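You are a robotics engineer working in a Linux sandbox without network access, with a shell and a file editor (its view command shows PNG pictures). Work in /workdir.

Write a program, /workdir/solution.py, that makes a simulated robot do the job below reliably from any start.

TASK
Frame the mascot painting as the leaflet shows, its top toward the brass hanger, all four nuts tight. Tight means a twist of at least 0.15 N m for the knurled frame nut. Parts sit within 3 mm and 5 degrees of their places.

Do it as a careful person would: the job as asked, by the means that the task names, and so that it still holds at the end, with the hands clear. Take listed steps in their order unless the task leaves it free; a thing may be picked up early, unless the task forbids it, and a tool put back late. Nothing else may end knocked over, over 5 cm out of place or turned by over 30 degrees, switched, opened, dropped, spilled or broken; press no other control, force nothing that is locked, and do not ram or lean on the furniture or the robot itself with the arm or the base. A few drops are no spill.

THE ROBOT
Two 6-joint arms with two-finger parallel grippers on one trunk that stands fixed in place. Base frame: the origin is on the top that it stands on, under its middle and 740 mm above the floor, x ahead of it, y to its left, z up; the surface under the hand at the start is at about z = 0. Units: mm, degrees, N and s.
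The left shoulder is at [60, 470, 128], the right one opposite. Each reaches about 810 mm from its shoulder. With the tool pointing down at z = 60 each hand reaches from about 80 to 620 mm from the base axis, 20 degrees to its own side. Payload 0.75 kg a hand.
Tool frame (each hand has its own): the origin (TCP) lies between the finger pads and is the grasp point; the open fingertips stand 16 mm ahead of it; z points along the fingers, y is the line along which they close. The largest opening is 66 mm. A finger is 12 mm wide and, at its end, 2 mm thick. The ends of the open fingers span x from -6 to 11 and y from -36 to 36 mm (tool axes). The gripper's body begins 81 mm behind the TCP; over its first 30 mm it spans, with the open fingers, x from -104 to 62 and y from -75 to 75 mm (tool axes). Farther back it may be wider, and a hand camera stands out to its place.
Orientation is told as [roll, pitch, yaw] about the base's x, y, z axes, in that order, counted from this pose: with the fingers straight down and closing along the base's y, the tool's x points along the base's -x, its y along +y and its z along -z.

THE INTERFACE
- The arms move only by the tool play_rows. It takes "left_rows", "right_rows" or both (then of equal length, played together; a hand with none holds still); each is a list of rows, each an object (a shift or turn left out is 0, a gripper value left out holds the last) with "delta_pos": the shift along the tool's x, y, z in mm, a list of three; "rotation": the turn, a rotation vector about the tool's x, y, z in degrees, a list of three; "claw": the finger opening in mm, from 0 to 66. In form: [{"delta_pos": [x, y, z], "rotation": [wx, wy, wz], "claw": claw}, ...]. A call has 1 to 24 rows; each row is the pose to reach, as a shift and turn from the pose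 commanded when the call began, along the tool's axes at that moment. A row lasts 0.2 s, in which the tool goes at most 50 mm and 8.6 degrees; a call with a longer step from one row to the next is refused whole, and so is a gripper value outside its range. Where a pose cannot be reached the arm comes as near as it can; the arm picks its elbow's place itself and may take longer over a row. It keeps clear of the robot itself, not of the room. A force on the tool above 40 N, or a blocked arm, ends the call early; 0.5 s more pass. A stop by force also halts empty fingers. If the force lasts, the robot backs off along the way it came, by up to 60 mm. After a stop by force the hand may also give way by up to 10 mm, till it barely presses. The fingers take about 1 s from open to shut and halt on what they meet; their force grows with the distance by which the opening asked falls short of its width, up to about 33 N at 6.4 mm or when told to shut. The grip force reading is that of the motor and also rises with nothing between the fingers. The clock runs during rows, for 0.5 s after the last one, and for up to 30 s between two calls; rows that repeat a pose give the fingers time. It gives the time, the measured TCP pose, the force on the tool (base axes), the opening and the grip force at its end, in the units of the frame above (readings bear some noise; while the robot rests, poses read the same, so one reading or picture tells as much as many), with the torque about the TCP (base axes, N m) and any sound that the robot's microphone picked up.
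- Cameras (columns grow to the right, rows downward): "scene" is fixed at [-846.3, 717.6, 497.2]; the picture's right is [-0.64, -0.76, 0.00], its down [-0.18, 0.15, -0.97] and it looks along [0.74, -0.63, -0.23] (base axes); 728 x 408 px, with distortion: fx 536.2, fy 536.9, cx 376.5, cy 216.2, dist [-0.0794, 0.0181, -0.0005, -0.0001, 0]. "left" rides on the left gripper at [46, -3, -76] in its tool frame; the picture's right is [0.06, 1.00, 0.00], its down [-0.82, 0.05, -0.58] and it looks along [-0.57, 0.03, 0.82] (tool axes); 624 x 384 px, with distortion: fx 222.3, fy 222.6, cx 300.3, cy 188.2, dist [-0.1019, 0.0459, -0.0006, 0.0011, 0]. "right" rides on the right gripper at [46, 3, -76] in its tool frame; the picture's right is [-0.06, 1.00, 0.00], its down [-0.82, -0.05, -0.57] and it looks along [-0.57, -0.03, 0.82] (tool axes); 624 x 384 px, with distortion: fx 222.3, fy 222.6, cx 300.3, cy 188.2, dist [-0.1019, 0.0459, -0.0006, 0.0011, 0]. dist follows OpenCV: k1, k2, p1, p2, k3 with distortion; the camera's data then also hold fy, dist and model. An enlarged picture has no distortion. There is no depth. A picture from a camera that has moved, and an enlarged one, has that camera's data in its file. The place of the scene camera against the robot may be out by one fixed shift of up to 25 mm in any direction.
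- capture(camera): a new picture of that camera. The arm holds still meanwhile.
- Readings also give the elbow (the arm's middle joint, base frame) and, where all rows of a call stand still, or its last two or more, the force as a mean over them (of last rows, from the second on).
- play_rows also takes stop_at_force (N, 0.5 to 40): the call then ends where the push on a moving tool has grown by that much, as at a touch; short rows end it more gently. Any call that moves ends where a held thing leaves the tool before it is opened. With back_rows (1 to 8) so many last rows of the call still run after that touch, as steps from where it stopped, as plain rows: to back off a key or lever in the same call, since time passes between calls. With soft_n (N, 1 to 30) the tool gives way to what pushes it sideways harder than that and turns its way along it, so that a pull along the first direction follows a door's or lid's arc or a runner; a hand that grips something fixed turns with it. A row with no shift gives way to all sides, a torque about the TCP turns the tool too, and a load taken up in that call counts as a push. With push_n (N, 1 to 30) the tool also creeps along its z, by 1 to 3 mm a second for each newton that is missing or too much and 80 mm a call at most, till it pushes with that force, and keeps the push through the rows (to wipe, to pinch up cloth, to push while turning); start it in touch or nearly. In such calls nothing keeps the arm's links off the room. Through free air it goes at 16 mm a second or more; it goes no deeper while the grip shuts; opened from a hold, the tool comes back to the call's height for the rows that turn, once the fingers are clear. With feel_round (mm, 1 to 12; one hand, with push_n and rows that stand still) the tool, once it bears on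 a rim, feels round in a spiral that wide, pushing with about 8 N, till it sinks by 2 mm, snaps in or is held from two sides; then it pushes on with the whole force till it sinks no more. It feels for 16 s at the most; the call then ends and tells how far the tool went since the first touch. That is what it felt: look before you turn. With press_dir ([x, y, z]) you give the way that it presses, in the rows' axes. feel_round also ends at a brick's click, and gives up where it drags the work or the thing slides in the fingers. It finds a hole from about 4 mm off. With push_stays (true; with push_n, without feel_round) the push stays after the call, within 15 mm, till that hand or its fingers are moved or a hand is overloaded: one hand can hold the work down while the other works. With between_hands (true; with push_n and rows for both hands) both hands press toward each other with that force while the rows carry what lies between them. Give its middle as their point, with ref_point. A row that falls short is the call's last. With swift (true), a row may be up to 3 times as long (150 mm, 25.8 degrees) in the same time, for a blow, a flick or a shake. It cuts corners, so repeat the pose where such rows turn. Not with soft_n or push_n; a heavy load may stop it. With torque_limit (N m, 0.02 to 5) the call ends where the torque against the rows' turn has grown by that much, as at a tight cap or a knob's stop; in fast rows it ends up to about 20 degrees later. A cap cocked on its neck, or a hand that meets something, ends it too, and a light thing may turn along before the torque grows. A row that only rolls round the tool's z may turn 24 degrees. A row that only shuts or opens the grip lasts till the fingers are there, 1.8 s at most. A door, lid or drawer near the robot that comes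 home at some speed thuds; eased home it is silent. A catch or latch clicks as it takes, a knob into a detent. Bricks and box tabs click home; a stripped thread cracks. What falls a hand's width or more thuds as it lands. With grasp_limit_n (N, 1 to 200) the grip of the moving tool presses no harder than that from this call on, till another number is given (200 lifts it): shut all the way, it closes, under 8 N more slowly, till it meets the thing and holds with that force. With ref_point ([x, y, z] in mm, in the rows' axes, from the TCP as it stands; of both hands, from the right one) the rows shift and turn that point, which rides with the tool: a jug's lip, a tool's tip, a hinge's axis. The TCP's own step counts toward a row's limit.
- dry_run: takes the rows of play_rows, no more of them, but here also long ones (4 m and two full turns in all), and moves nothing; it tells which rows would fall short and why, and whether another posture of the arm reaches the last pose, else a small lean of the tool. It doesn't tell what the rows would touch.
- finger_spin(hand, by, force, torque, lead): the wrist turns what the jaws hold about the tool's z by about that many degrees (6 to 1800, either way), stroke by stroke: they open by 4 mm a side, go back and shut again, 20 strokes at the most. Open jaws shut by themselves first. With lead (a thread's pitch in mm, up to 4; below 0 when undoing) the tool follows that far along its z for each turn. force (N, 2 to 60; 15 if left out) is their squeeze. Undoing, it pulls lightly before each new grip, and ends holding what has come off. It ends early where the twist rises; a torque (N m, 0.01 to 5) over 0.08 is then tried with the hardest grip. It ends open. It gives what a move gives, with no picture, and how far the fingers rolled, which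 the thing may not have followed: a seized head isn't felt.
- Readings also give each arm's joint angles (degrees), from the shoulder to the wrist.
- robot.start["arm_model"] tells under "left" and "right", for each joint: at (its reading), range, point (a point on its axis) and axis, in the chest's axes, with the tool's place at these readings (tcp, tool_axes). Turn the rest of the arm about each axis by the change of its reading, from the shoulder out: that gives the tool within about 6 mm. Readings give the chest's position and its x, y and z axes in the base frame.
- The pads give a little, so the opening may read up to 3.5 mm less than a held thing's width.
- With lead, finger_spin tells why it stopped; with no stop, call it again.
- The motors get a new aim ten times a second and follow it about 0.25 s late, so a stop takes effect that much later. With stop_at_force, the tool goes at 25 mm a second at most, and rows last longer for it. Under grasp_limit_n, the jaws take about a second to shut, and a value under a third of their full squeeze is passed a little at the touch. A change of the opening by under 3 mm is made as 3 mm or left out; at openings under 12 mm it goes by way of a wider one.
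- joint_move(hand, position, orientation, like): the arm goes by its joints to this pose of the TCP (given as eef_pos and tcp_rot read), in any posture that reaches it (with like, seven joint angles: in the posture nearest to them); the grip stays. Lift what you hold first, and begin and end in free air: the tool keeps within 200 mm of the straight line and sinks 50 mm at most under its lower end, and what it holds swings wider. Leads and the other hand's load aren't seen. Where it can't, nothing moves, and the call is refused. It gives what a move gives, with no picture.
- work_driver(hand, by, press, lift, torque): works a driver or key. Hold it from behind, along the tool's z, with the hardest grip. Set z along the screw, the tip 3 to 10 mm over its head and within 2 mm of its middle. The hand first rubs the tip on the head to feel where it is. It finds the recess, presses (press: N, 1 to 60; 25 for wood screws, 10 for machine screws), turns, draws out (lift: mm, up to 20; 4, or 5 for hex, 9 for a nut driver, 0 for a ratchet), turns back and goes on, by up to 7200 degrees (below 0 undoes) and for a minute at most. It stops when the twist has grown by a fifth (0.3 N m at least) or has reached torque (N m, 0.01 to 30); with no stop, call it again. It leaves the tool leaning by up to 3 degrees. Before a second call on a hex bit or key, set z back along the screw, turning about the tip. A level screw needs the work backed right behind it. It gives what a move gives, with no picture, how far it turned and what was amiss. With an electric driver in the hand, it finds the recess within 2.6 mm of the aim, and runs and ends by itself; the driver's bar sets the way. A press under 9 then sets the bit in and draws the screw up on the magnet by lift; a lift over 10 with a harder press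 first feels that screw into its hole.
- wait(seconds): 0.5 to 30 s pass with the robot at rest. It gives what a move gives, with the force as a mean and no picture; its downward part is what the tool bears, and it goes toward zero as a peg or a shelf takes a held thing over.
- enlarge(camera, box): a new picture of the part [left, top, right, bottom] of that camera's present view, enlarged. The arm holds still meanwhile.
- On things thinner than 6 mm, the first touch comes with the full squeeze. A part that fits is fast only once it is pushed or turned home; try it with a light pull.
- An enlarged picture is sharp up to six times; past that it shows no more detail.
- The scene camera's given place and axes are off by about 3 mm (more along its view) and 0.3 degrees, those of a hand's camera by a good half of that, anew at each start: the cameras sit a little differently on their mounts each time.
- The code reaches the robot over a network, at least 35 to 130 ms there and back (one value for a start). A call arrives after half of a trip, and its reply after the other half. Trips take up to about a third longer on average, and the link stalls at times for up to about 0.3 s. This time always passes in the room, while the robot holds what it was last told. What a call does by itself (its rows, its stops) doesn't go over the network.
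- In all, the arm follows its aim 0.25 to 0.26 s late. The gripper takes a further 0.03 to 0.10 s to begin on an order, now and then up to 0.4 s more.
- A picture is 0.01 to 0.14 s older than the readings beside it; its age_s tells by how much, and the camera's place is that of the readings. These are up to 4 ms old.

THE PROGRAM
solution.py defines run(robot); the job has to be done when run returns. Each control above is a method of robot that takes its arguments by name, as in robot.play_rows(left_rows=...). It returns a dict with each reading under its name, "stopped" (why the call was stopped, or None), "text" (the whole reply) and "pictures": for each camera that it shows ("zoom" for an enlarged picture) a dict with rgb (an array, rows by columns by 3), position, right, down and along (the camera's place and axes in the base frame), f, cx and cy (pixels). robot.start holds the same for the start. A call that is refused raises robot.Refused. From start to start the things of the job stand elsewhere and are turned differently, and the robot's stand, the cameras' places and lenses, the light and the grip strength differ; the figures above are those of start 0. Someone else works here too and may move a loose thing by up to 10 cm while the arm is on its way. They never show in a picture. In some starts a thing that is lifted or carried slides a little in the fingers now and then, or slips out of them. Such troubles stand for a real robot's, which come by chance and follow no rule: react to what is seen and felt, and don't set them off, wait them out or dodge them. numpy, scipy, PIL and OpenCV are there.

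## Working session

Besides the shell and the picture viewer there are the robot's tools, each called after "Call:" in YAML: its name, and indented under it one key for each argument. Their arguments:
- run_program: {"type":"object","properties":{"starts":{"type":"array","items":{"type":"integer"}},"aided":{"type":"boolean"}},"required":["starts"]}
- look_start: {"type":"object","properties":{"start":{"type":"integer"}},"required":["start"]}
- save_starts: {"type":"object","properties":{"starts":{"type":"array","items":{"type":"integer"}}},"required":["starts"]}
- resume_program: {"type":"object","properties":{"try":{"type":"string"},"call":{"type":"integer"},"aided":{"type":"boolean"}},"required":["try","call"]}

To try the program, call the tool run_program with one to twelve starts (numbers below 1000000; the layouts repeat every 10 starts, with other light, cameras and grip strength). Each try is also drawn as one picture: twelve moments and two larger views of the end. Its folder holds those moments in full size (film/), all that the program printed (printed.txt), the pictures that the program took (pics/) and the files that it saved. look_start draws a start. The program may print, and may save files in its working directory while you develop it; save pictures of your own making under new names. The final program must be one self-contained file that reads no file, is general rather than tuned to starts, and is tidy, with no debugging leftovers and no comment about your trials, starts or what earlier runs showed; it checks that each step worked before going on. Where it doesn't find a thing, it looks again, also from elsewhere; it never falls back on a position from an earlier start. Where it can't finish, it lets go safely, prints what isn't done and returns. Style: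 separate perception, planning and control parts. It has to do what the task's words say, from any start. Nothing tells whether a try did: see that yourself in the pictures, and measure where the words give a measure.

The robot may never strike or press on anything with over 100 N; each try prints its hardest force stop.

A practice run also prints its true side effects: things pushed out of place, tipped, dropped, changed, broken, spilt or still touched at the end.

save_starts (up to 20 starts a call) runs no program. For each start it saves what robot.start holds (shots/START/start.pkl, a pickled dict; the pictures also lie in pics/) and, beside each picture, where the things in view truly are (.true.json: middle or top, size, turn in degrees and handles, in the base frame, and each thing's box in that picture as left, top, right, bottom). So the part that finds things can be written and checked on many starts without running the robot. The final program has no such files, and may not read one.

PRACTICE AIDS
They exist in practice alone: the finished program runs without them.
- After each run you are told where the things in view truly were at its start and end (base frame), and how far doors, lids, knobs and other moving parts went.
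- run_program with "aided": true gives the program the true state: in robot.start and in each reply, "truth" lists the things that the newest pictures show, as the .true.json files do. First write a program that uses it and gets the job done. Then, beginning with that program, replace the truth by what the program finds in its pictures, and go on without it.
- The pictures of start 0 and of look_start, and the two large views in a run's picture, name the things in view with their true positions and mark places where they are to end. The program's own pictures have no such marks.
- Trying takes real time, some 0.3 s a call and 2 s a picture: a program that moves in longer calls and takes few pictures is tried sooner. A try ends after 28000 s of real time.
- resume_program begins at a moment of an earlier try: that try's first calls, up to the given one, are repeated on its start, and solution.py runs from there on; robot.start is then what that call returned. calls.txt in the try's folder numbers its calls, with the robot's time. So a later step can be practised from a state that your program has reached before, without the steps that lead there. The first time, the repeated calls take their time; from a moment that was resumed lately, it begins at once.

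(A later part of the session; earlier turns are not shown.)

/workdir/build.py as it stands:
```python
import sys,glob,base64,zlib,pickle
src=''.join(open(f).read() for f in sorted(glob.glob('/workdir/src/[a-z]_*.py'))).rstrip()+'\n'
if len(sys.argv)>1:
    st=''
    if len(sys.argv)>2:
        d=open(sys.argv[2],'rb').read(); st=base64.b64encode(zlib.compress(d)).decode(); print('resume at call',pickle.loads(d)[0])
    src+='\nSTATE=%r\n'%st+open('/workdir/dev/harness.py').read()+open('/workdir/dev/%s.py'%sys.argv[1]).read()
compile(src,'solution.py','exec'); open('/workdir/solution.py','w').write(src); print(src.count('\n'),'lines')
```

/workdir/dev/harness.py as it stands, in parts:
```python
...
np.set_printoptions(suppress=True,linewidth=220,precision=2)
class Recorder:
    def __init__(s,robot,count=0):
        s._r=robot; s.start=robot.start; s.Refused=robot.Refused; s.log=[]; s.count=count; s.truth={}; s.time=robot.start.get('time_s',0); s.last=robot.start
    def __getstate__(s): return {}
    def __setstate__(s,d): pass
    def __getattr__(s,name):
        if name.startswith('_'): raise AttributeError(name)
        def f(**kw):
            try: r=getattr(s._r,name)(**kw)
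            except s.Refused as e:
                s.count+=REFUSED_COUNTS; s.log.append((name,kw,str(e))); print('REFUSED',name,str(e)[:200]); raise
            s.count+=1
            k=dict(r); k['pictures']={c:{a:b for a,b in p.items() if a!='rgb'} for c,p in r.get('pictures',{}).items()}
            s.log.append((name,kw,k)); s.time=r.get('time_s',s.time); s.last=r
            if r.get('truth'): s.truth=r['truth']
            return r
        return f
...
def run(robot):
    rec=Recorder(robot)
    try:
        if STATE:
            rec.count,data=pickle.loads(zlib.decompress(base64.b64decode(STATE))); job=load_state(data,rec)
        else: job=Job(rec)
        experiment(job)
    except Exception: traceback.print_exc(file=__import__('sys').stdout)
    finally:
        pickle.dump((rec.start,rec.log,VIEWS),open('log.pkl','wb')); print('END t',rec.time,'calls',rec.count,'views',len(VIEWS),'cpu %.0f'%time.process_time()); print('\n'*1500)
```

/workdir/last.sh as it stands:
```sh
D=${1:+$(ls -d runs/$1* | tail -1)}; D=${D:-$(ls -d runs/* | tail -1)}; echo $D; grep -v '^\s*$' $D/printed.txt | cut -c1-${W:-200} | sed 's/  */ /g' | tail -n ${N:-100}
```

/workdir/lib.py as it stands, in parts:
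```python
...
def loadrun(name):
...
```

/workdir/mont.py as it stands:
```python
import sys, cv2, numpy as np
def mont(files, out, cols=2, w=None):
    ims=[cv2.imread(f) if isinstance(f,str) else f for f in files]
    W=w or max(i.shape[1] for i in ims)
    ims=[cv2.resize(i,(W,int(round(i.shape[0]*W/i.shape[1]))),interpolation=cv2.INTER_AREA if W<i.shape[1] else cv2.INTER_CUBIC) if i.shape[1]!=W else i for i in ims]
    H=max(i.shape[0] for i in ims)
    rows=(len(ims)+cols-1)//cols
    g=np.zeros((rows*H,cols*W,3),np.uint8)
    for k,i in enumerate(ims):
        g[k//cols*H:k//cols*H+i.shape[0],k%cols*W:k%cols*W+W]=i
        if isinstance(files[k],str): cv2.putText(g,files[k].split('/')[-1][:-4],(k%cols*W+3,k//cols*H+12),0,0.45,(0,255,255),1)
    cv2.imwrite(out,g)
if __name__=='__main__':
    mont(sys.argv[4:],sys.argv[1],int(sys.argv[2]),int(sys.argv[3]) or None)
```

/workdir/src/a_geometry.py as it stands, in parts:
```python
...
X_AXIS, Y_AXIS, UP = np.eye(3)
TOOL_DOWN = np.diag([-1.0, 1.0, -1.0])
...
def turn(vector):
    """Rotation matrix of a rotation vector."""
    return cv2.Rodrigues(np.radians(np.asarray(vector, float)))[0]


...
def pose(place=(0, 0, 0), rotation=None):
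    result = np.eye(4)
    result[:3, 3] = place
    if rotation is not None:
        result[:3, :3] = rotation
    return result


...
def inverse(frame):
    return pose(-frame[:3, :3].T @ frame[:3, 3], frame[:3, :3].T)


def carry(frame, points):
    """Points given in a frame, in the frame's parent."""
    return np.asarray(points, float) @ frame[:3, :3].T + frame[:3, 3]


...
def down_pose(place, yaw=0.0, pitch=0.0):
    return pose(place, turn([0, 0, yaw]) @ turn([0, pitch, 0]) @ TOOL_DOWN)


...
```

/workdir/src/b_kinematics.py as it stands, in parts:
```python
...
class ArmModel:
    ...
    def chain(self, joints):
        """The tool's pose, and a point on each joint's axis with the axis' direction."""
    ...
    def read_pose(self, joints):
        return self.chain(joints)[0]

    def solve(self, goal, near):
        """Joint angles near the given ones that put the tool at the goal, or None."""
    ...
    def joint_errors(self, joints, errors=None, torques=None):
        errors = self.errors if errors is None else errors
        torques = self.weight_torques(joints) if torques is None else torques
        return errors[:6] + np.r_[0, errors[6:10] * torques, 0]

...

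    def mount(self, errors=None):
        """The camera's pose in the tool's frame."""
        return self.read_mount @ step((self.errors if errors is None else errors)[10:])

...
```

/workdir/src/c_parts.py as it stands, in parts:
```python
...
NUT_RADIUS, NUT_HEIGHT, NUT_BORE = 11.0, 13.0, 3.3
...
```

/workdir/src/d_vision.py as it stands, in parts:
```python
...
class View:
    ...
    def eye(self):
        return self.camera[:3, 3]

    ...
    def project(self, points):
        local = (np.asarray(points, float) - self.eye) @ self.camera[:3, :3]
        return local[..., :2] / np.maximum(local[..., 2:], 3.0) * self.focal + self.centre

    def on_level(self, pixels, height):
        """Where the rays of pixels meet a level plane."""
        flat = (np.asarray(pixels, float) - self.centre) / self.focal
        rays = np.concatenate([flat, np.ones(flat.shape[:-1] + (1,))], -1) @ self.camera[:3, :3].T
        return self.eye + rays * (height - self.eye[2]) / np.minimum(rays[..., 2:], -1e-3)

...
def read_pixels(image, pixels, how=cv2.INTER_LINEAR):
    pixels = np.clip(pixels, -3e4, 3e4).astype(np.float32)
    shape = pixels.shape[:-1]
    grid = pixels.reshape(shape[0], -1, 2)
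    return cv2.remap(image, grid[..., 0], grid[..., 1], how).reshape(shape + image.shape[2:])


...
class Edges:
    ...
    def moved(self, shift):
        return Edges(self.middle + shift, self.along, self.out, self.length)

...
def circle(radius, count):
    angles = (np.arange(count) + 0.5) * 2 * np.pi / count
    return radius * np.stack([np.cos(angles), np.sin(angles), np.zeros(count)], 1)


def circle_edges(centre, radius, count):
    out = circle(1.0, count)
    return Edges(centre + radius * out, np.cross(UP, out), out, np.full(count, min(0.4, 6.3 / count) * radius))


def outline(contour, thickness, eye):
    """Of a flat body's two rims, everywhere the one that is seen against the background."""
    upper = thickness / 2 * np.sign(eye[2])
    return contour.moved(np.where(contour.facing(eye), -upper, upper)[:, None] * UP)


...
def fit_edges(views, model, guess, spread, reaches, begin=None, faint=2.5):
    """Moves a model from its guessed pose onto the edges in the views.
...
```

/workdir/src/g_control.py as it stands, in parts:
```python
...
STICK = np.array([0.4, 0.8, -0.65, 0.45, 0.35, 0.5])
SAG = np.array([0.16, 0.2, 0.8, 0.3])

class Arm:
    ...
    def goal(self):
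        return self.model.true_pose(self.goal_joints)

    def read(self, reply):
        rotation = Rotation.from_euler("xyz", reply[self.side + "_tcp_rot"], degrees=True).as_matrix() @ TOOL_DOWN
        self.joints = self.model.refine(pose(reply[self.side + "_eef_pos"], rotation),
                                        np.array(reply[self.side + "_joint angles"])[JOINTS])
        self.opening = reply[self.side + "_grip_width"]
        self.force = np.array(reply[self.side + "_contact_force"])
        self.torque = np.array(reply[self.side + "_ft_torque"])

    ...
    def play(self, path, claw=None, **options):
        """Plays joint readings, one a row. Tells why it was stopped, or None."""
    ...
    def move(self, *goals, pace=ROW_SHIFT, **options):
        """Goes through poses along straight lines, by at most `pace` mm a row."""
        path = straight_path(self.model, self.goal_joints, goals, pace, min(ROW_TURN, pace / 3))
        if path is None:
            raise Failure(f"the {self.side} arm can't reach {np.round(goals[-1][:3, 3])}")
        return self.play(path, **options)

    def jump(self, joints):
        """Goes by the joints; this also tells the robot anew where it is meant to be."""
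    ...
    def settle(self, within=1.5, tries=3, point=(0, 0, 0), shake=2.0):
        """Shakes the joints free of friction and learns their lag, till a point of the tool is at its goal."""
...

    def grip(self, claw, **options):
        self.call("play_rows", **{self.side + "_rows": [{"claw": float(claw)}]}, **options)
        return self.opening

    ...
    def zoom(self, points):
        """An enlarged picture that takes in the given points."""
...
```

Call:
resume_program:
  try: "009_start9"
  call: 42
  aided: true

```text
start 9: the program ran to its end; ended at 89 s after 23 calls; force stops 0; side effects: pf nut3 is still touched; picture: runs/010_start9/film.png
truly, at the start (base frame, mm): mascot painting middle [189.0, 135.0, 86.0], turned -19.0 degrees; cream window mount middle [221.0, 226.0, 86.0], turned -19.0 degrees; clear acrylic pane middle [205.0, 180.0, 86.0], turned -19.0 degrees; red picture frame middle [193.0, -262.0, 6.0], turned -73.0 degrees; knurled frame nut middle [21.0, -136.0, 7.0], turned -84.0 degrees; knurled frame nut middle [-20.0, -219.0, 7.0], turned -76.0 degrees; knurled frame nut middle [-6.0, -345.0, 7.0], turned -96.0 degrees; knurled frame nut middle [45.0, -305.0, 7.0], turned -74.0 degrees; frame back panel middle [174.0, -50.0, 61.0], turned -90.0 degrees; leaflet middle [494.0, -48.0, 133.0], turned -92.0 degrees; slotted sheet stand middle [204.0, 179.0, 13.0], turned -109.0 degrees
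truly, at the end (base frame, mm): mascot painting middle [189.0, 135.0, 86.0], turned -19.0 degrees; cream window mount middle [221.0, 226.0, 86.0], turned -19.0 degrees; clear acrylic pane middle [205.0, 180.0, 86.0], turned -19.0 degrees; red picture frame middle [193.0, -262.0, 6.0], turned -73.0 degrees; knurled frame nut middle [21.0, -136.0, 7.0], turned -84.0 degrees; knurled frame nut middle [-20.0, -219.0, 7.0], turned -76.0 degrees; knurled frame nut middle [-6.0, -345.0, 7.0], turned -96.0 degrees; knurled frame nut middle [225.0, -135.0, 127.0], turned -74.0 degrees; frame back panel middle [174.0, -50.0, 61.0], turned -90.0 degrees; leaflet middle [494.0, -48.0, 133.0], turned -92.0 degrees; slotted sheet stand middle [204.0, 179.0, 13.0], turned -109.0 degrees
.1 -305.3   62.4] dp [0.1 0.7 0.9] dq [-0.16 -0.21 -0.07  0.11  0.   -0.19] F [ 0.1  2.7 -0.7] M [ 0.03  0.02 -0.04] w 50.0
[  45.64 -305.43    3.42] 0.7954545454545454
 r t75 p [  45.  -306.8   19.7] dp [-0.6 -1.4 -1.7] dq [ 0.08  0.41  0.14  0.21 -0.14 -0.16] F [ 1.1  0.6 -1.3] M [ 0.08  0.03 -0.02] w 50.0
 r t81 p [  45.2 -306.    15.8] dp [-0.5 -0.6  0.4] dq [ 0.01 -0.17  0.02  0.2   0.2   0.04] F [ 1.2  2.4 -0.4] M [-0.09  0.05  0.01] w 50.0
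[  47.49 -302.46   -1.53] 0.5681818181818182 [-4.25 -0.26 17.36]
grip r t82 p [  45.5 -306.    15.8] dp [-0.2 -0.5  0.3] dq [ 0.17 -0.11 -0.   -0.11  0.22  0.41] F [1.5 0.2 0.5] M [-0.09  0.06  0.06] w 20.7
0.6071428571428571 [  3.17  -0.21 -14.82  -0.16  -1.47   0.  ]
 r t88 p [ 227.  -136.6  134.8] dp [-1.   0.8 -0.2] dq [ 0.22 -0.11  0.19 -0.05 -0.36  0.22] F [-1.3 -2.5 -0.9] M [0.01 0.05 0.01] w 20.7
[ 0.    0.26 -0.65 -0.06  0.99  0.11] 0.8
[ 228.76 -136.98   79.29]
CHECKPOINT nut call 65 t 88.2 views 6
END t 88.2 calls 65 views 6 cpu 1
```

```bash
cd /workdir && python3 mont.py pics/m.png 2 624 $(ls runs/010*/pics/*.png | grep -v /000_)
```

```text
(no output)
```

View /workdir/pics/m.png

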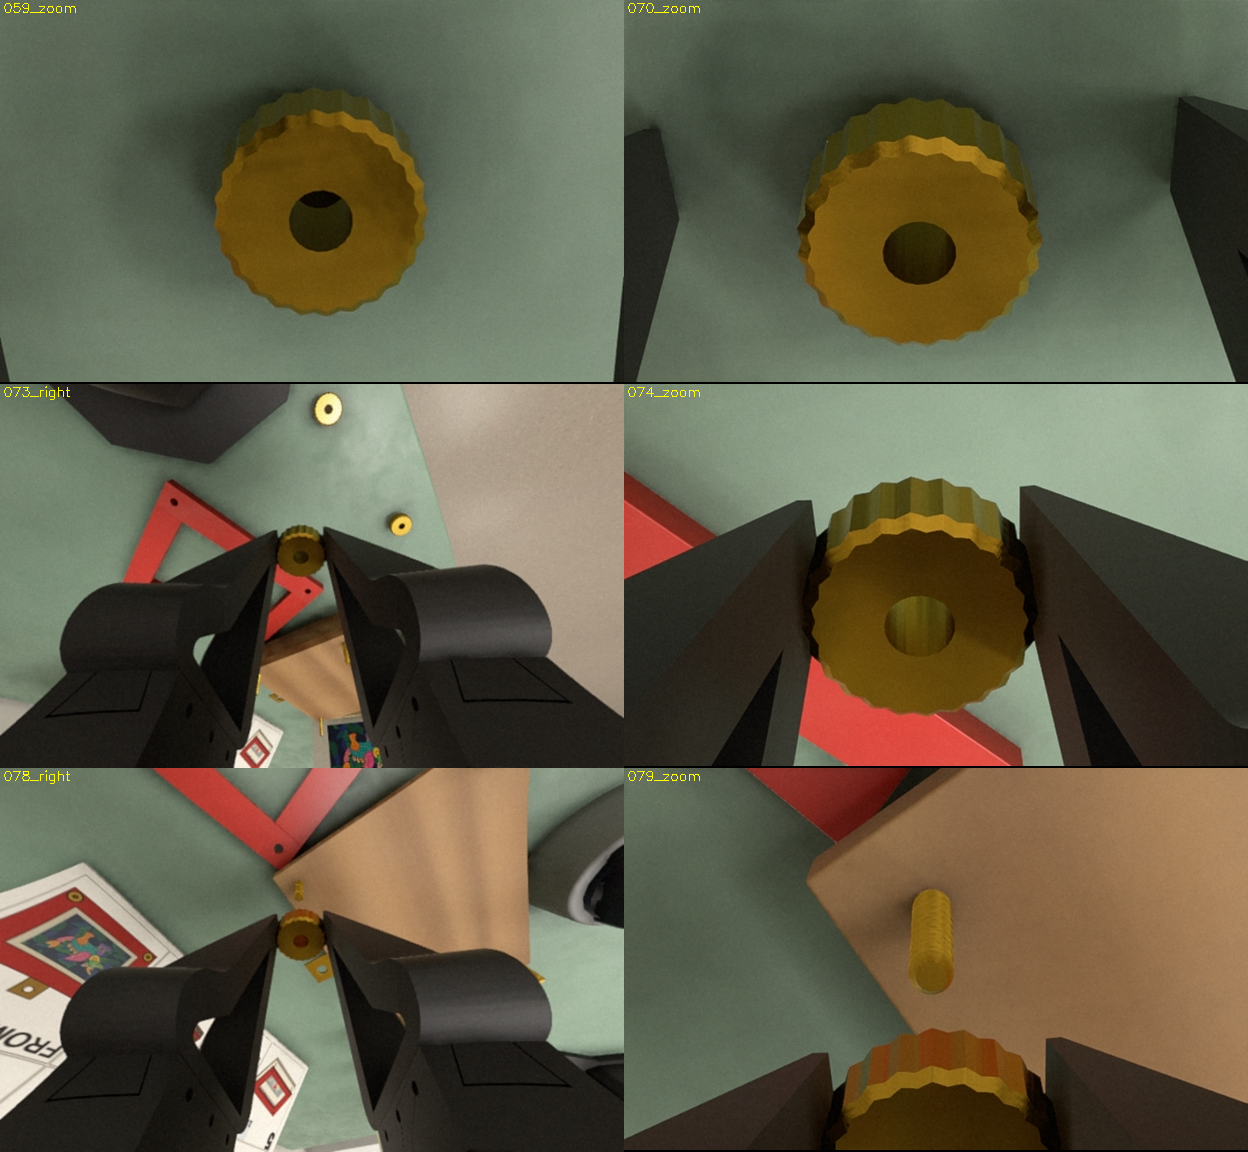

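```bash
cd /workdir && cat > t5.py <<'E'
exec(open('lib.py').read())
st,log,V=loadrun('010')
ims=[]
for i in (0,1):
    v=V[i]; s=20; a,b=np.meshgrid(np.arange(-14,14,1/s),np.arange(-14,14,1/s))
    c=v.on_level([[321,221],[295,253]][i],13); print(c,v.eye)
    P=np.stack([a,b,0*a],-1)@turn([0,0,60]).T+c
    im=read_pixels(v.rgb,v.project(P))[:,:,::-1]; im=(255*(im/255)**.7).astype(np.uint8).copy()
    for r in (3.3,9.5,11): cv2.circle(im,(14*s,14*s),int(r*s),(255,0,0),1)
    for dz,r in ((-12,10.8),(-1,10.6)):
      for p in v.on_level(v.project(circle(r,40)+c+dz*UP),13):
        q=((p-c)@turn([0,0,60]))[:2]*s+14*s; cv2.circle(im,tuple(q.astype(int).tolist()),2,(0,0,255),-1)
    ims.append(im)
mont(ims,'pics/m.png',2)
E
python3 t5.py
```

```text
[  45.03 -306.36   13.  ] [  20.62 -347.14  138.69]
[  44.89 -306.87   13.  ] [  18.58 -346.96   92.1 ]
```

View /workdir/pics/m.png

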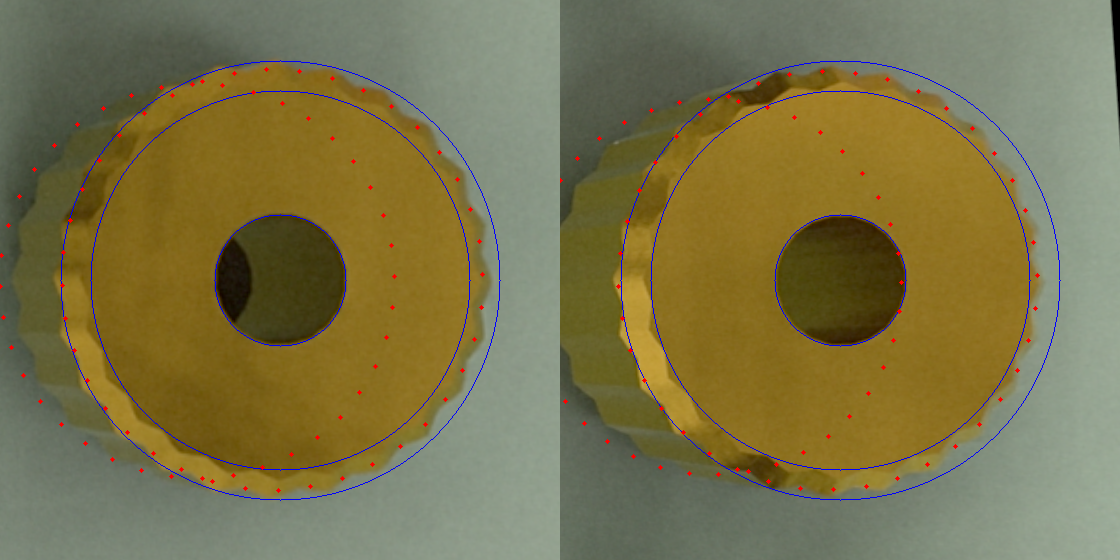

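```bash
cd /workdir && cat > dev/x3.py <<'E'
def nut_model(eye):
    rim=outline(circle_edges(np.zeros(3),10.6,24),8.8,eye).moved(1.1*UP)
    return [(rim+circle_edges(NUT_HEIGHT/2*UP,3.25,12),None)]
def around(p,r): return p+r*np.vstack([np.eye(3),-np.eye(3)])
def held(R):
    v=R.zoom(around(carry(R.tool,[0,0,10]),25))
    f=fit_edges([v],nut_model,v.camera@inverse(R.model.mount())@pose([0,0,10],TOOL_DOWN),[3,3,3,1,1,.01],(4,3,2,1,.6,.5)); H=R.model.mount()@inverse(v.camera)@f.frame
    print('held',round(f.quality,2),H[:3,3],H[:3,2]); return H
def experiment(job):
    L,R=job.left,job.right
    H=held(R); tip=carry(H,[0,0,-6.5]); rot=R.goal[:3,:3]
    at=lambda d: pose(job.stud+d-rot@tip,rot)
    def rep(tag): print(tag,'tip',carry(R.tool,tip)-job.stud,'F',R.force,'M',R.torque)
    for off in ([0,0],[1.5,0],[-1.5,0],[0,1.5],[0,-1.5],[3,0],[0,4]):
        print('OFF',off)
        R.move(at(np.r_[off,6]),pace=10); R.settle(.7,point=tip); rep('above')
        R.move(at(np.r_[off,-5]),pace=2); rep('down')
        g=R.goal_joints; R.play([g+STICK*a*(-1)**k for k,a in enumerate(np.linspace(1.6,.6,8))]+[g]); rep('dith')
        R.move(at(np.r_[off,-10]),pace=2); rep('down')
        g=R.goal_joints; R.play([g+STICK*a*(-1)**k for k,a in enumerate(np.linspace(1.6,.6,8))]+[g]); rep('dith')
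        held(R)
        R.move(at(np.r_[off,12]),pace=5)
E
python3 build.py x3 runs/010_start9/ck_nut.pkl
```

```text
resume at call 65
879 lines
```

Call:
resume_program:
  try: "010_start9"
  call: 65

```text
start 9: the program ran to its end; ended at 201 s after 66 calls; force stops 0; side effects: pf nut3 is still touched; picture: runs/011_start9/film.png
truly, at the start (base frame, mm): mascot painting middle [189.0, 135.0, 86.0], turned -19.0 degrees; cream window mount middle [221.0, 226.0, 86.0], turned -19.0 degrees; clear acrylic pane middle [205.0, 180.0, 86.0], turned -19.0 degrees; red picture frame middle [193.0, -262.0, 6.0], turned -73.0 degrees; knurled frame nut middle [21.0, -136.0, 7.0], turned -84.0 degrees; knurled frame nut middle [-20.0, -219.0, 7.0], turned -76.0 degrees; knurled frame nut middle [-6.0, -345.0, 7.0], turned -96.0 degrees; knurled frame nut middle [45.0, -305.0, 7.0], turned -74.0 degrees; frame back panel middle [174.0, -50.0, 61.0], turned -90.0 degrees; leaflet middle [494.0, -48.0, 133.0], turned -92.0 degrees; slotted sheet stand middle [204.0, 179.0, 13.0], turned -109.0 degrees
truly, at the end (base frame, mm): mascot painting middle [189.0, 135.0, 86.0], turned -19.0 degrees; cream window mount middle [221.0, 226.0, 86.0], turned -19.0 degrees; clear acrylic pane middle [205.0, 180.0, 86.0], turned -19.0 degrees; red picture frame middle [193.0, -262.0, 6.0], turned -73.0 degrees; knurled frame nut middle [21.0, -136.0, 7.0], turned -84.0 degrees; knurled frame nut middle [-20.0, -219.0, 7.0], turned -76.0 degrees; knurled frame nut middle [-6.0, -345.0, 7.0], turned -96.0 degrees; knurled frame nut middle [226.0, -133.0, 96.0], turned -51.0 degrees; frame back panel middle [173.0, -56.0, 61.0], turned -93.0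 degrees; leaflet middle [494.0, -48.0, 133.0], turned -92.0 degrees; slotted sheet stand middle [204.0, 179.0, 13.0], turned -109.0 degrees
n tip [ 1.16  1.76 -3.33] F [-0.2  2.6  6.9] M [-0.1   0.06 -0.04]
dith tip [ 1.37  2.28 -3.43] F [-0.1  0.1  4.2] M [ 0.11 -0.04 -0.01]
held 0.38 [-1.21 -0.04  9.59] [-0. -0. -1.]
OFF [3, 0]
above tip [3.01 0.3  6.54] F [ 0.5  2.5 -0.4] M [ 0.05 -0.04  0.  ]
down tip [4.02 1.76 0.96] F [ 0.1 -0.3  2.2] M [0.   0.03 0.09]
dith tip [ 3.46  0.87 -3.56] F [2.4 3.3 0.1] M [ 0.01 -0.02 -0.04]
down tip [ 4.59  2.45 -4.16] F [1.5 3.5 4.7] M [-0.07  0.06 -0.04]
dith tip [ 5.23  2.99 -5.14] F [-0.2  0.9  1.6] M [ 0.07 -0.02  0.04]
held 0.33 [-1.32 -0.06  9.71] [-0.  0. -1.]
OFF [0, 4]
above tip [-0.62  3.77  5.02] F [2.5 3.5 0.1] M [-0.03  0.06 -0.03]
down tip [0.1  5.95 1.93] F [-0.1  1.6  2. ] M [-0.08  0.03  0.01]
dith tip [-1.32  4.52 -3.27] F [ 0.   0.1 -0.5] M [ 0.   -0.08 -0.05]
down tip [-0.71  6.4  -3.48] F [0.1 1.3 1.7] M [-0.04  0.04 -0.04]
dith tip [-1.06  4.78 -8.25] F [1.  1.  0.5] M [0.04 0.04 0.01]
held 0.29 [-1.34 -0.07  9.72] [-0.  0. -1.]
END t 201.1 calls 131 views 8 cpu 1
```

```bash
cd /workdir && sh last.sh | head -45; sed -i "s/print('\\\\n'\*1500)/print(' '*1500+'.')/" dev/harness.py; tail -2 dev/harness.py | cut -c150-
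```

```text
runs/011_start9
held 1.0 [ 0.29 -0.01 10.45] [ 0. -0. -1.]
OFF [0, 0]
above tip [-0.7 -1.33 6.45] F [ 0.2 0.7 -1. ] M [-0.01 0.07 0.02]
down tip [0.98 2.65 2.24] F [0.6 0.4 2.4] M [-0.06 0. 0.11]
dith tip [ 0.55 2.58 -0.25] F [1.1 2.5 3.8] M [-0.13 -0.01 0.01]
down tip [ 0.62 3.58 -1.07] F [-0.8 0.2 7.4] M [-0.16 -0.03 -0.06]
dith tip [ 1.14 3.28 -2.85] F [-1.1 -0.4 4.2] M [ 0.02 -0.15 0.02]
held 0.42 [-1.31 -0.09 9.97] [ 0. 0. -1.]
OFF [1.5, 0]
above tip [1.68 0.3 6.33] F [-0.5 1.7 -0.9] M [ 0.05 0.01 -0.03]
down tip [2.39 1.92 1.15] F [0.9 0.5 2.4] M [-0.07 0.05 0.01]
dith tip [ 1.27 2.33 -2.77] F [2.2 4.7 2.5] M [-0.07 0.01 0.01]
down tip [ 2.11 4.01 -3.26] F [0.9 2.1 4.8] M [-0.09 0.05 0. ]
dith tip [ 2.44 4.39 -3.55] F [-0.6 0.7 4.2] M [ 0.07 -0.06 -0.05]
held 0.38 [-1.21 -0.09 9.71] [-0. 0. -1.]
OFF [-1.5, 0]
above tip [-1.48 -0.33 5.56] F [ 0.9 2.1 -0.8] M [-0.06 0.08 0.04]
down tip [-0.78 2.08 1.36] F [-0.4 1.4 0.7] M [-0.09 -0.01 -0.03]
dith tip [-0.77 1.2 -2.44] F [1.2 0.5 0.4] M [-0.05 0.07 0.04]
down tip [ 0.25 2.85 -2.94] F [1.3 1.8 4. ] M [-0.12 -0.04 0.01]
dith tip [ 0.26 2.94 -2.94] F [0.3 0.6 3. ] M [-0.01 0.04 0.01]
held 0.42 [-0.41 -0.09 8.5 ] [-0. 0. -1.]
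OFF [0, 1.5]
above tip [-1.17 1.88 5.91] F [ 1.9 3.4 -0.1] M [-0.05 0.03 -0.04]
down tip [0.08 2.92 0.85] F [ 0.3 -0.2 1.5] M [-0.1 0.05 -0.02]
dith tip [-0.27 1.03 -2.93] F [-0.3 0. -0.5] M [ 0.07 -0.03 0. ]
down tip [ 0.57 3.01 -3.13] F [ 0. -0.6 3.8] M [-0.07 0. -0.03]
dith tip [ 0.98 4.43 -3.74] F [-0.9 -2.1 2.5] M [ 0.09 -0.02 -0.01]
held 0.38 [-1.12 -0.09 9.47] [-0. 0. -1.]
OFF [0, -1.5]
above tip [-0. -2.59 5.36] F [ 0.6 0.9 -1.8] M [ 0.04 -0.07 0. ]
down tip [1.35 0.51 1.08] F [0.1 1.3 0.7] M [-0.09 0.01 0.01]
dith tip [ 0.4 0.52 -2.94] F [1.2 1.2 0.3] M [ 0.08 -0.03 0.03]
down tip [ 1.16 1.76 -3.33] F [-0.2 2.6 6.9] M [-0.1 0.06 -0.04]
dith tip [ 1.37 2.28 -3.43] F [-0.1 0.1 4.2] M [ 0.11 -0.04 -0.01]
held 0.38 [-1.21 -0.04 9.59] [-0. -0. -1.]
OFF [3, 0]
above tip [3.01 0.3 6.54] F [ 0.5 2.5 -0.4] M [ 0.05 -0.04 0. ]
down tip [4.02 1.76 0.96] F [ 0.1 -0.3 2.2] M [0. 0.03 0.09]
dith tip [ 3.46 0.87 -3.56] F [2.4 3.3 0.1] M [ 0.01 -0.02 -0.04]
down tip [ 4.59 2.45 -4.16] F [1.5 3.5 4.7] M [-0.07 0.06 -0.04]
dith tip [ 5.23 2.99 -5.14] F [-0.2 0.9 1.6] M [ 0.07 -0.02 0.04]
held 0.33 [-1.32 -0.06 9.71] [-0. 0. -1.]
OFF [0, 4]

ess_time()); print(' '*1500+'.')
```

```bash
cd /workdir && python3 mont.py pics/m.png 4 312 $(ls runs/011*/pics/*.png | grep -v /000_)
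```

```text
(no output)
```

View /workdir/pics/m.png

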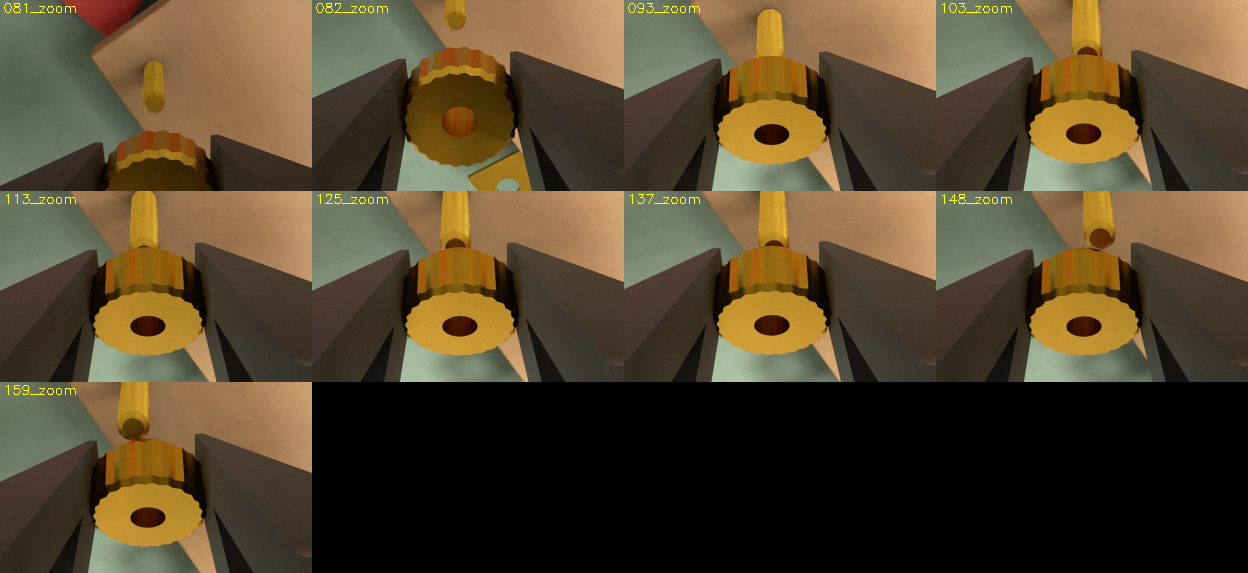

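```bash
cd /workdir && cat > dev/x4.py <<'E'
def experiment(job):
    L,R=job.left,job.right
    rng=np.random.default_rng(0)
    R.jump(R.joints); R.move(down_pose([200,-130,160],60)); R.settle(.3,3)
    q0=R.goal_joints.copy(); B=np.abs(STICK)
    def err(q): return np.r_[R.joints-q,(R.model.read_pose(R.joints)-R.model.read_pose(q))[:3,3]]
    def rep(tag,E): print(tag,'mean',np.mean(E,0),'std',np.std(E,0))
    for sg in (1,-1):
      for A,n in ((4,1),(4,3),(4,8),(8,4)):
        E=[]
        for k in range(6):
            q=q0+rng.normal(size=6)*.3
            R.play([q-sg*A*STICK]*3+[q-sg*A*STICK*(1-(i+1)/n) for i in range(n)]); E.append(err(q))
        rep('side %d A %d n %d'%(sg,A,n),E)
        R.play([q]*5); print('    later',err(q)-E[-1])
    for sg in (1,-1):
        q=q0; R.play([q-sg*4*STICK]*3+[q]*3); a=R.joints.copy()
        for k in range(1,13):
            R.play([q+sg*np.sign(STICK)*.08*k]); print('creep %.2f'%(.08*k),(R.joints-a)*sg*np.sign(STICK))
E
python3 build.py x4
```

```text
876 lines
```

Call:
run_program:
  starts: [9,3]
  aided: true

```text
start 9: the program ran to its end; ended at 144 s after 87 calls; force stops 0; side effects: none; picture: runs/012_start9/film.png
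truly, at the start (base frame, mm): mascot painting middle [189.0, 135.0, 86.0], turned -19.0 degrees; cream window mount middle [221.0, 226.0, 86.0], turned -19.0 degrees; clear acrylic pane middle [205.0, 180.0, 86.0], turned -19.0 degrees; red picture frame middle [193.0, -262.0, 6.0], turned -73.0 degrees; knurled frame nut middle [21.0, -136.0, 7.0], turned -84.0 degrees; knurled frame nut middle [-20.0, -219.0, 7.0], turned -76.0 degrees; knurled frame nut middle [-6.0, -345.0, 7.0], turned -96.0 degrees; knurled frame nut middle [45.0, -305.0, 7.0], turned -74.0 degrees; frame back panel middle [174.0, -50.0, 61.0], turned -90.0 degrees; leaflet middle [494.0, -48.0, 133.0], turned -92.0 degrees; slotted sheet stand middle [204.0, 179.0, 13.0], turned -109.0 degrees
truly, at the end (base frame, mm): mascot painting middle [189.0, 135.0, 86.0], turned -19.0 degrees; cream window mount middle [221.0, 226.0, 86.0], turned -19.0 degrees; clear acrylic pane middle [205.0, 180.0, 86.0], turned -19.0 degrees; red picture frame middle [193.0, -262.0, 6.0], turned -73.0 degrees; knurled frame nut middle [21.0, -136.0, 7.0], turned -84.0 degrees; knurled frame nut middle [-20.0, -219.0, 7.0], turned -76.0 degrees; knurled frame nut middle [-6.0, -345.0, 7.0], turned -96.0 degrees; knurled frame nut middle [45.0, -305.0, 7.0], turned -74.0 degrees; frame back panel middle [174.0, -50.0, 61.0], turned -90.0 degrees; leaflet middle [494.0, -48.0, 133.0], turned -92.0 degrees; slotted sheet stand middle [204.0, 179.0, 13.0], turned -109.0 degrees
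reep 0.24 [0.03 0.19 0.31 0.45 0.37 0.14]
creep 0.32 [0.03 0.22 0.39 0.45 0.42 0.24]
creep 0.40 [-0.01  0.25  0.42  0.55  0.41  0.27]
creep 0.48 [0.1  0.29 0.46 0.55 0.4  0.39]
creep 0.56 [0.26 0.4  0.45 0.78 0.46 0.49]
creep 0.64 [0.31 0.52 0.6  0.91 0.67 0.52]
creep 0.72 [0.35 0.53 0.64 0.91 0.69 0.56]
creep 0.80 [0.47 0.54 0.63 0.91 0.67 0.68]
creep 0.88 [0.49 0.8  0.88 0.98 1.15 0.69]
creep 0.96 [0.54 0.84 0.98 1.19 1.19 0.7 ]
creep 0.08 [0.01 0.02 0.02 0.   0.   0.01]
creep 0.16 [ 0.13  0.01 -0.01  0.07 -0.23  0.11]
creep 0.24 [ 0.14  0.08  0.07  0.09 -0.13  0.12]
creep 0.32 [0.21 0.17 0.08 0.54 0.04 0.19]
creep 0.40 [0.27 0.2  0.11 0.55 0.14 0.25]
creep 0.48 [0.45 0.19 0.09 0.55 0.12 0.33]
creep 0.56 [0.66 0.4  0.29 0.49 0.43 0.55]
creep 0.64 [0.65 0.66 0.53 0.53 0.71 0.54]
creep 0.72 [0.72 0.66 0.52 0.53 0.7  0.61]
creep 0.80 [0.83 0.68 0.52 0.53 0.68 0.71]
creep 0.88 [0.86 0.65 0.51 0.73 0.67 0.99]
creep 0.96 [0.92 0.71 0.56 0.8  0.46 1.04]
END t 143.5 calls 87 views 0 cpu 1
                                                                                                                                                                                                                                                                                                                                                                                                                                                                                                                                                                                                                                                                                                                                                                                                                                                                                                                                                                                                                                                                                                                                                                                                                                                                                                                                                                                                                                                          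                                                                                                  .

start 3: the program ran to its end; ended at 140 s after 87 calls; force stops 0; side effects: none; picture: runs/012_start3/film.png
truly, at the start (base frame, mm): mascot painting middle [212.0, 262.0, 86.0], turned 25.0 degrees; cream window mount middle [171.0, 349.0, 86.0], turned 25.0 degrees; clear acrylic pane middle [191.0, 306.0, 86.0], turned 25.0 degrees; red picture frame middle [189.0, -243.0, 6.0], turned -87.0 degrees; knurled frame nut middle [71.0, -100.0, 7.0], turned -61.0 degrees; knurled frame nut middle [40.0, -156.0, 7.0], turned -55.0 degrees; knurled frame nut middle [7.0, -242.0, 7.0], turned -106.0 degrees; knurled frame nut middle [63.0, -269.0, 7.0], turned -107.0 degrees; slotted sheet stand middle [192.0, 304.0, 13.0], turned -65.0 degrees; frame back panel middle [174.0, 50.0, 61.0], turned -90.0 degrees; leaflet middle [480.0, 4.0, 133.0], turned -83.0 degrees
truly, at the end (base frame, mm): mascot painting middle [212.0, 262.0, 86.0], turned 25.0 degrees; cream window mount middle [171.0, 349.0, 86.0], turned 25.0 degrees; clear acrylic pane middle [191.0, 306.0, 86.0], turned 25.0 degrees; red picture frame middle [189.0, -243.0, 6.0], turned -87.0 degrees; knurled frame nut middle [71.0, -100.0, 7.0], turned -61.0 degrees; knurled frame nut middle [40.0, -156.0, 7.0], turned -55.0 degrees; knurled frame nut middle [7.0, -242.0, 7.0], turned -106.0 degrees; knurled frame nut middle [63.0, -269.0, 7.0], turned -107.0 degrees; frame back panel middle [174.0, 50.0, 61.0], turned -90.0 degrees; leaflet middle [480.0, 4.0, 133.0], turned -83.0 degrees; slotted sheet stand middle [192.0, 304.0, 13.0], turned -65.0 degrees
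.    0.06  0.19]
creep 0.24 [0.08 0.31 0.33 0.13 0.2  0.16]
creep 0.32 [0.23 0.59 0.49 0.26 0.28 0.27]
creep 0.40 [0.28 0.7  0.63 0.26 0.31 0.33]
creep 0.48 [0.54 0.62 0.58 0.24 0.23 0.49]
creep 0.56 [0.54 0.82 0.77 0.36 0.3  0.56]
creep 0.64 [0.58 0.92 0.9  0.47 0.42 0.48]
creep 0.72 [0.63 0.96 1.07 0.61 0.74 1.  ]
creep 0.80 [0.72 1.03 1.18 0.61 0.78 1.09]
creep 0.88 [0.86 1.1  1.19 0.73 0.8  1.21]
creep 0.96 [0.86 1.13 1.23 0.84 0.89 1.18]
creep 0.08 [0.02 0.07 0.21 0.1  0.12 0.1 ]
creep 0.16 [0.06 0.04 0.25 0.29 0.07 0.2 ]
creep 0.24 [0.14 0.04 0.35 0.28 0.06 0.18]
creep 0.32 [0.15 0.13 0.39 0.62 0.29 0.21]
creep 0.40 [0.19 0.26 0.48 0.64 0.34 0.25]
creep 0.48 [0.26 0.28 0.45 0.64 0.29 0.22]
creep 0.56 [0.5  0.43 0.58 0.65 0.37 0.56]
creep 0.64 [0.54 0.71 0.84 0.99 0.61 0.82]
creep 0.72 [0.54 0.73 0.84 0.99 0.6  0.82]
creep 0.80 [0.61 0.76 0.97 0.99 0.7  0.99]
creep 0.88 [0.67 0.81 1.03 1.   0.8  1.05]
creep 0.96 [1.04 0.92 1.   1.   0.67 1.41]
END t 140.3 calls 87 views 0 cpu 1
                                                                                                                                                                                                                                                                                                                                                                                                                                                                                                                                                                                                                                                                                                                                                                                                                                                                                                                                                                                                                                                                                                                                                                                                                                                                                                                                                                                                                                                          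                                                                                                  .
```

```bash
cd /workdir && sh last.sh 012_start9; sh last.sh 012_start3 | grep -v later | head -21
```

```text
runs/012_start9
side 1 A 4 n 1 mean [-0.44 -0.69 0.77 -0.11 -0.29 -0.52 1.82 -3.94 0.47] std [0.14 0.16 0.14 0.09 0.1 0.14 0.63 0.54 0.68]
 later [ 0. 0.13 -0.2 -0. 0.07 0.2 0.3 0.7 0.2 ]
side 1 A 4 n 3 mean [-0.41 -0.7 0.64 -0.16 -0.15 -0.4 1.84 -3.83 1.19] std [0.11 0.05 0.08 0.1 0.17 0.06 0.33 0.4 0.56]
 later [ 0.02 0.08 -0.04 -0. -0.04 0.02 0. 0.4 -0.3 ]
side 1 A 4 n 8 mean [-0.42 -0.7 0.63 0. -0.22 -0.31 1.47 -3.38 1.25] std [0.07 0.07 0.08 0.1 0.08 0.16 0.49 0.28 0.19]
 later [ 0.02 0.08 -0.16 0.01 0.18 0.02 -0.1 0.2 0.3 ]
side 1 A 8 n 4 mean [-0.28 -0.65 0.58 -0.1 -0.08 -0.33 0.86 -3.35 1.19] std [0.11 0.1 0.18 0.11 0.17 0.12 0.49 0.53 0.59]
 later [ 0.07 0.06 -0.09 0. 0.03 0.07 -0.3 0.5 0.1 ]
side -1 A 4 n 1 mean [ 0.24 0.65 -0.41 0.18 0.14 0.49 -1.34 2.43 -2.13] std [0.11 0.1 0.19 0.12 0.26 0.13 0.7 0.34 0.54]
 later [-0.05 -0.09 0.12 -0.01 -0.12 -0.25 0.3 -0.3 -0. ]
side -1 A 4 n 3 mean [ 0.25 0.61 -0.46 0.21 0.29 0.32 -1.62 2.25 -1.58] std [0.08 0.12 0.12 0.12 0.09 0.05 0.35 0.43 0.32]
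 later [-0.02 -0.05 0.07 -0.1 -0. 0. 0.3 -0.5 -0. ]
side -1 A 4 n 8 mean [ 0.21 0.67 -0.53 0.2 0.28 0.33 -1.17 2.46 -1.58] std [0.08 0.09 0.1 0.14 0.12 0.09 0.47 0.27 0.41]
 later [-0.03 -0.04 0.06 -0. -0.01 -0.03 0.1 -0.3 0. ]
side -1 A 8 n 4 mean [ 0.23 0.6 -0.48 0.22 0.3 0.39 -1.55 2.24 -1.41] std [0.09 0.06 0.12 0.08 0.18 0.1 0.65 0.37 0.52]
 later [ 0.01 -0.04 0.11 -0.1 -0.06 -0.06 0.1 -0.4 -0.3 ]
creep 0.08 [0. 0.05 0.09 0. 0.03 0. ]
creep 0.16 [0.01 0.07 0.12 0. 0.06 0.01]
creep 0.24 [0.03 0.19 0.31 0.45 0.37 0.14]
creep 0.32 [0.03 0.22 0.39 0.45 0.42 0.24]
creep 0.40 [-0.01 0.25 0.42 0.55 0.41 0.27]
creep 0.48 [0.1 0.29 0.46 0.55 0.4 0.39]
creep 0.56 [0.26 0.4 0.45 0.78 0.46 0.49]
creep 0.64 [0.31 0.52 0.6 0.91 0.67 0.52]
creep 0.72 [0.35 0.53 0.64 0.91 0.69 0.56]
creep 0.80 [0.47 0.54 0.63 0.91 0.67 0.68]
creep 0.88 [0.49 0.8 0.88 0.98 1.15 0.69]
creep 0.96 [0.54 0.84 0.98 1.19 1.19 0.7 ]
creep 0.08 [0.01 0.02 0.02 0. 0. 0.01]
creep 0.16 [ 0.13 0.01 -0.01 0.07 -0.23 0.11]
creep 0.24 [ 0.14 0.08 0.07 0.09 -0.13 0.12]
creep 0.32 [0.21 0.17 0.08 0.54 0.04 0.19]
creep 0.40 [0.27 0.2 0.11 0.55 0.14 0.25]
creep 0.48 [0.45 0.19 0.09 0.55 0.12 0.33]
creep 0.56 [0.66 0.4 0.29 0.49 0.43 0.55]
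creep 0.64 [0.65 0.66 0.53 0.53 0.71 0.54]
creep 0.72 [0.72 0.66 0.52 0.53 0.7 0.61]
creep 0.80 [0.83 0.68 0.52 0.53 0.68 0.71]
creep 0.88 [0.86 0.65 0.51 0.73 0.67 0.99]
creep 0.96 [0.92 0.71 0.56 0.8 0.46 1.04]
END t 143.5 calls 87 views 0 cpu 1
 
runs/012_start3
side 1 A 4 n 1 mean [-0.24 -0.49 0.45 -0.23 -0.19 -0.29 1.49 -2.45 0.82] std [0.1 0.22 0.35 0.05 0.25 0.21 0.69 1.35 1.19]
side 1 A 4 n 3 mean [-0.4 -0.6 0.64 -0.19 -0.23 -0.34 2.01 -3.51 0.61] std [0.08 0.08 0.16 0.12 0.18 0.16 0.25 0.31 0.8 ]
side 1 A 4 n 8 mean [-0.35 -0.42 0.42 -0.22 -0.04 -0.46 1.97 -3.04 0.53] std [0.14 0.11 0.14 0.13 0.11 0.17 0.45 0.44 0.31]
side 1 A 8 n 4 mean [-0.38 -0.43 0.52 -0.24 -0.28 -0.44 2.33 -2.82 0.08] std [0.15 0.13 0.12 0.12 0.11 0.17 0.85 0.58 0.39]
side -1 A 4 n 1 mean [ 0.39 0.9 -0.58 0.11 0.04 0.53 -1.57 3.9 -2.87] std [0.18 0.14 0.17 0.16 0.11 0.24 0.79 0.67 0.54]
side -1 A 4 n 3 mean [ 0.33 0.73 -0.57 0.13 0.24 0.36 -1.54 3. -1.77] std [0.11 0.07 0.16 0.06 0.15 0.17 0.72 0.64 0.58]
side -1 A 4 n 8 mean [ 0.19 0.79 -0.67 0.17 0.29 0.15 -0.67 3.03 -1.66] std [0.09 0.06 0.05 0.04 0.12 0.14 0.41 0.52 0.38]
side -1 A 8 n 4 mean [ 0.15 0.65 -0.34 0.24 0.11 0.07 -1.03 2.11 -2.42] std [0.1 0.12 0.13 0.08 0.11 0.12 0.51 0.84 0.72]
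creep 0.08 [0.01 0.01 0.04 0. 0.02 0.01]
creep 0.16 [ 0.09 0.09 0.15 -0. 0.06 0.19]
creep 0.24 [0.08 0.31 0.33 0.13 0.2 0.16]
creep 0.32 [0.23 0.59 0.49 0.26 0.28 0.27]
creep 0.40 [0.28 0.7 0.63 0.26 0.31 0.33]
creep 0.48 [0.54 0.62 0.58 0.24 0.23 0.49]
creep 0.56 [0.54 0.82 0.77 0.36 0.3 0.56]
creep 0.64 [0.58 0.92 0.9 0.47 0.42 0.48]
creep 0.72 [0.63 0.96 1.07 0.61 0.74 1. ]
creep 0.80 [0.72 1.03 1.18 0.61 0.78 1.09]
creep 0.88 [0.86 1.1 1.19 0.73 0.8 1.21]
creep 0.96 [0.86 1.13 1.23 0.84 0.89 1.18]
```

```bash
cd /workdir && python3 - <<'E'
s=open('/workdir/src/g_control.py').read()
s=s.replace('''SAG = np''','''DRAG = np.array([0.3, 0.65, 0.55, 0.15, 0.2, 0.33])
SAG = np''')
s=s.replace('''    def grip(self''','''    def trim(self, point, target, within=0.3, tries=12):
        """Brings a point of the tool, to a fraction of a millimetre, onto the way along which lower()
        takes it to the target. Only the first three joints move, each only while it is off."""
        height = carry(self.goal, point)[2]
        extra = np.zeros((2, 3))
        for _ in range(tries):
            slope = self.model.slope(self.joints, point)[:, :3]
            miss = target + slope[:, 1] * (height - target[2]) / slope[2, 1] - carry(self.tool, point)
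            change = np.linalg.solve(slope, miss)
            sideways = np.linalg.norm((slope - np.outer(slope[:, 1], slope[2] / slope[2, 1])) * change, axis=0)
            moving = sideways > within
            moving[1] = abs(miss[2] - slope[2, 2] * change[2] * moving[2]) > 1.0
            if not moving.any():
                return True
            ways = (change > 0).astype(int), np.arange(3)
            push = np.r_[moving * np.sign(change) * (DRAG[:3] + extra[ways]), 0, 0, 0]
            first, last = self.joints, self.joints + np.r_[moving * change, 0, 0, 0]
            self.play([first + 0.8 * push, (first + last) / 2 + push, last + push, last + push, last])
            extra[ways] += moving * np.clip(np.sign(change) * (last - self.joints)[:3], -0.08, 0.12)
        return False

    def lower(self, point, height, pace=1.5):
        """Asks for a point of the tool to sink to a height, by the shoulder joint alone. What stops
        it earlier is pressed with about a newton for each millimetre that is missing."""
        first = self.joints
        drop = height - carry(self.tool, point)[2]
        change = np.eye(6)[1] * drop / self.model.slope(first, point)[2, 1]
        parts = np.linspace(0, 1, 2 + int(abs(drop) / pace))
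        return self.play([first + np.sign(change) * DRAG + part * change for part in parts])

    def grip(self''')
open('/workdir/src/g_control.py','w').write(s)
s=open('/workdir/src/b_kinematics.py').read()
s=s.replace('''    def mount(self''','''    def slope(self, joints, point):
        """How far a point of the tool goes for a degree of each joint."""
        tool, points, axes = self.chain(joints + self.joint_errors(joints))
        return np.radians(np.cross(axes, carry(tool, point) - points)).T

    def mount(self''')
open('/workdir/src/b_kinematics.py','w').write(s)
s=open('/workdir/dev/harness.py').read()
s=s.replace("; print(' '*1500+'.')","")
s=s.replace("class Recorder:","""OUT=open('out.txt','w')
def print(*a,**k): OUT.write(' '.join(str(x) for x in a)+'\\n'); OUT.flush()
class Recorder:""").replace("traceback.print_exc(file=__import__('sys').stdout)","print(traceback.format_exc())")
open('/workdir/dev/harness.py','w').write(s)
s=open('/workdir/dev/x3.py').read()
s=s[:s.index('    for off in')]+'''    for off in ([0,0],[.8,0],[-.8,0],[0,.8],[0,-.8],[1.4,0],[-1.4,0],[0,1.4],[0,-1.4],[-1.8,1],[1.8,-1]):
        print('OFF',off)
        R.move(at(np.r_[off,5]),pace=10); R.settle(1.5,point=tip); n=job.robot.count; ok=R.trim(tip,job.stud+np.r_[off,0]); rep('above %s %d'%(ok,job.robot.count-n))
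        R.lower(tip,job.stud[2]-3); rep('down')
        R.lower(tip,carry(R.tool,tip)[2]-3); rep('down')
        held(R)
        R.lower(tip,job.stud[2]+6)
'''
open('/workdir/dev/x3.py','w').write(s)
E
sed -i 's/printed.txt/out.txt/' last.sh
python3 build.py x3 runs/010_start9/ck_nut.pkl
```

```text
resume at call 65
915 lines
```

Call:
resume_program:
  try: "010_start9"
  call: 65

```text
start 9: the program ran to its end; ended at 308 s after 139 calls; force stops 0; side effects: pf nut3 is still touched; picture: runs/013_start9/film.png
truly, at the start (base frame, mm): mascot painting middle [189.0, 135.0, 86.0], turned -19.0 degrees; cream window mount middle [221.0, 226.0, 86.0], turned -19.0 degrees; clear acrylic pane middle [205.0, 180.0, 86.0], turned -19.0 degrees; red picture frame middle [193.0, -262.0, 6.0], turned -73.0 degrees; knurled frame nut middle [21.0, -136.0, 7.0], turned -84.0 degrees; knurled frame nut middle [-20.0, -219.0, 7.0], turned -76.0 degrees; knurled frame nut middle [-6.0, -345.0, 7.0], turned -96.0 degrees; knurled frame nut middle [45.0, -305.0, 7.0], turned -74.0 degrees; frame back panel middle [174.0, -50.0, 61.0], turned -90.0 degrees; leaflet middle [494.0, -48.0, 133.0], turned -92.0 degrees; slotted sheet stand middle [204.0, 179.0, 13.0], turned -109.0 degrees
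truly, at the end (base frame, mm): mascot painting middle [189.0, 135.0, 86.0], turned -19.0 degrees; cream window mount middle [221.0, 226.0, 86.0], turned -19.0 degrees; clear acrylic pane middle [205.0, 180.0, 86.0], turned -19.0 degrees; red picture frame middle [193.0, -262.0, 6.0], turned -73.0 degrees; knurled frame nut middle [21.0, -136.0, 7.0], turned -84.0 degrees; knurled frame nut middle [-20.0, -219.0, 7.0], turned -76.0 degrees; knurled frame nut middle [-6.0, -345.0, 7.0], turned -96.0 degrees; knurled frame nut middle [230.0, -138.0, 92.0], turned -52.0 degrees; frame back panel middle [180.0, -51.0, 64.0], turned -91.0 degrees; leaflet middle [494.0, -48.0, 133.0], turned -92.0 degrees; slotted sheet stand middle [204.0, 179.0, 13.0], turned -109.0 degrees
```

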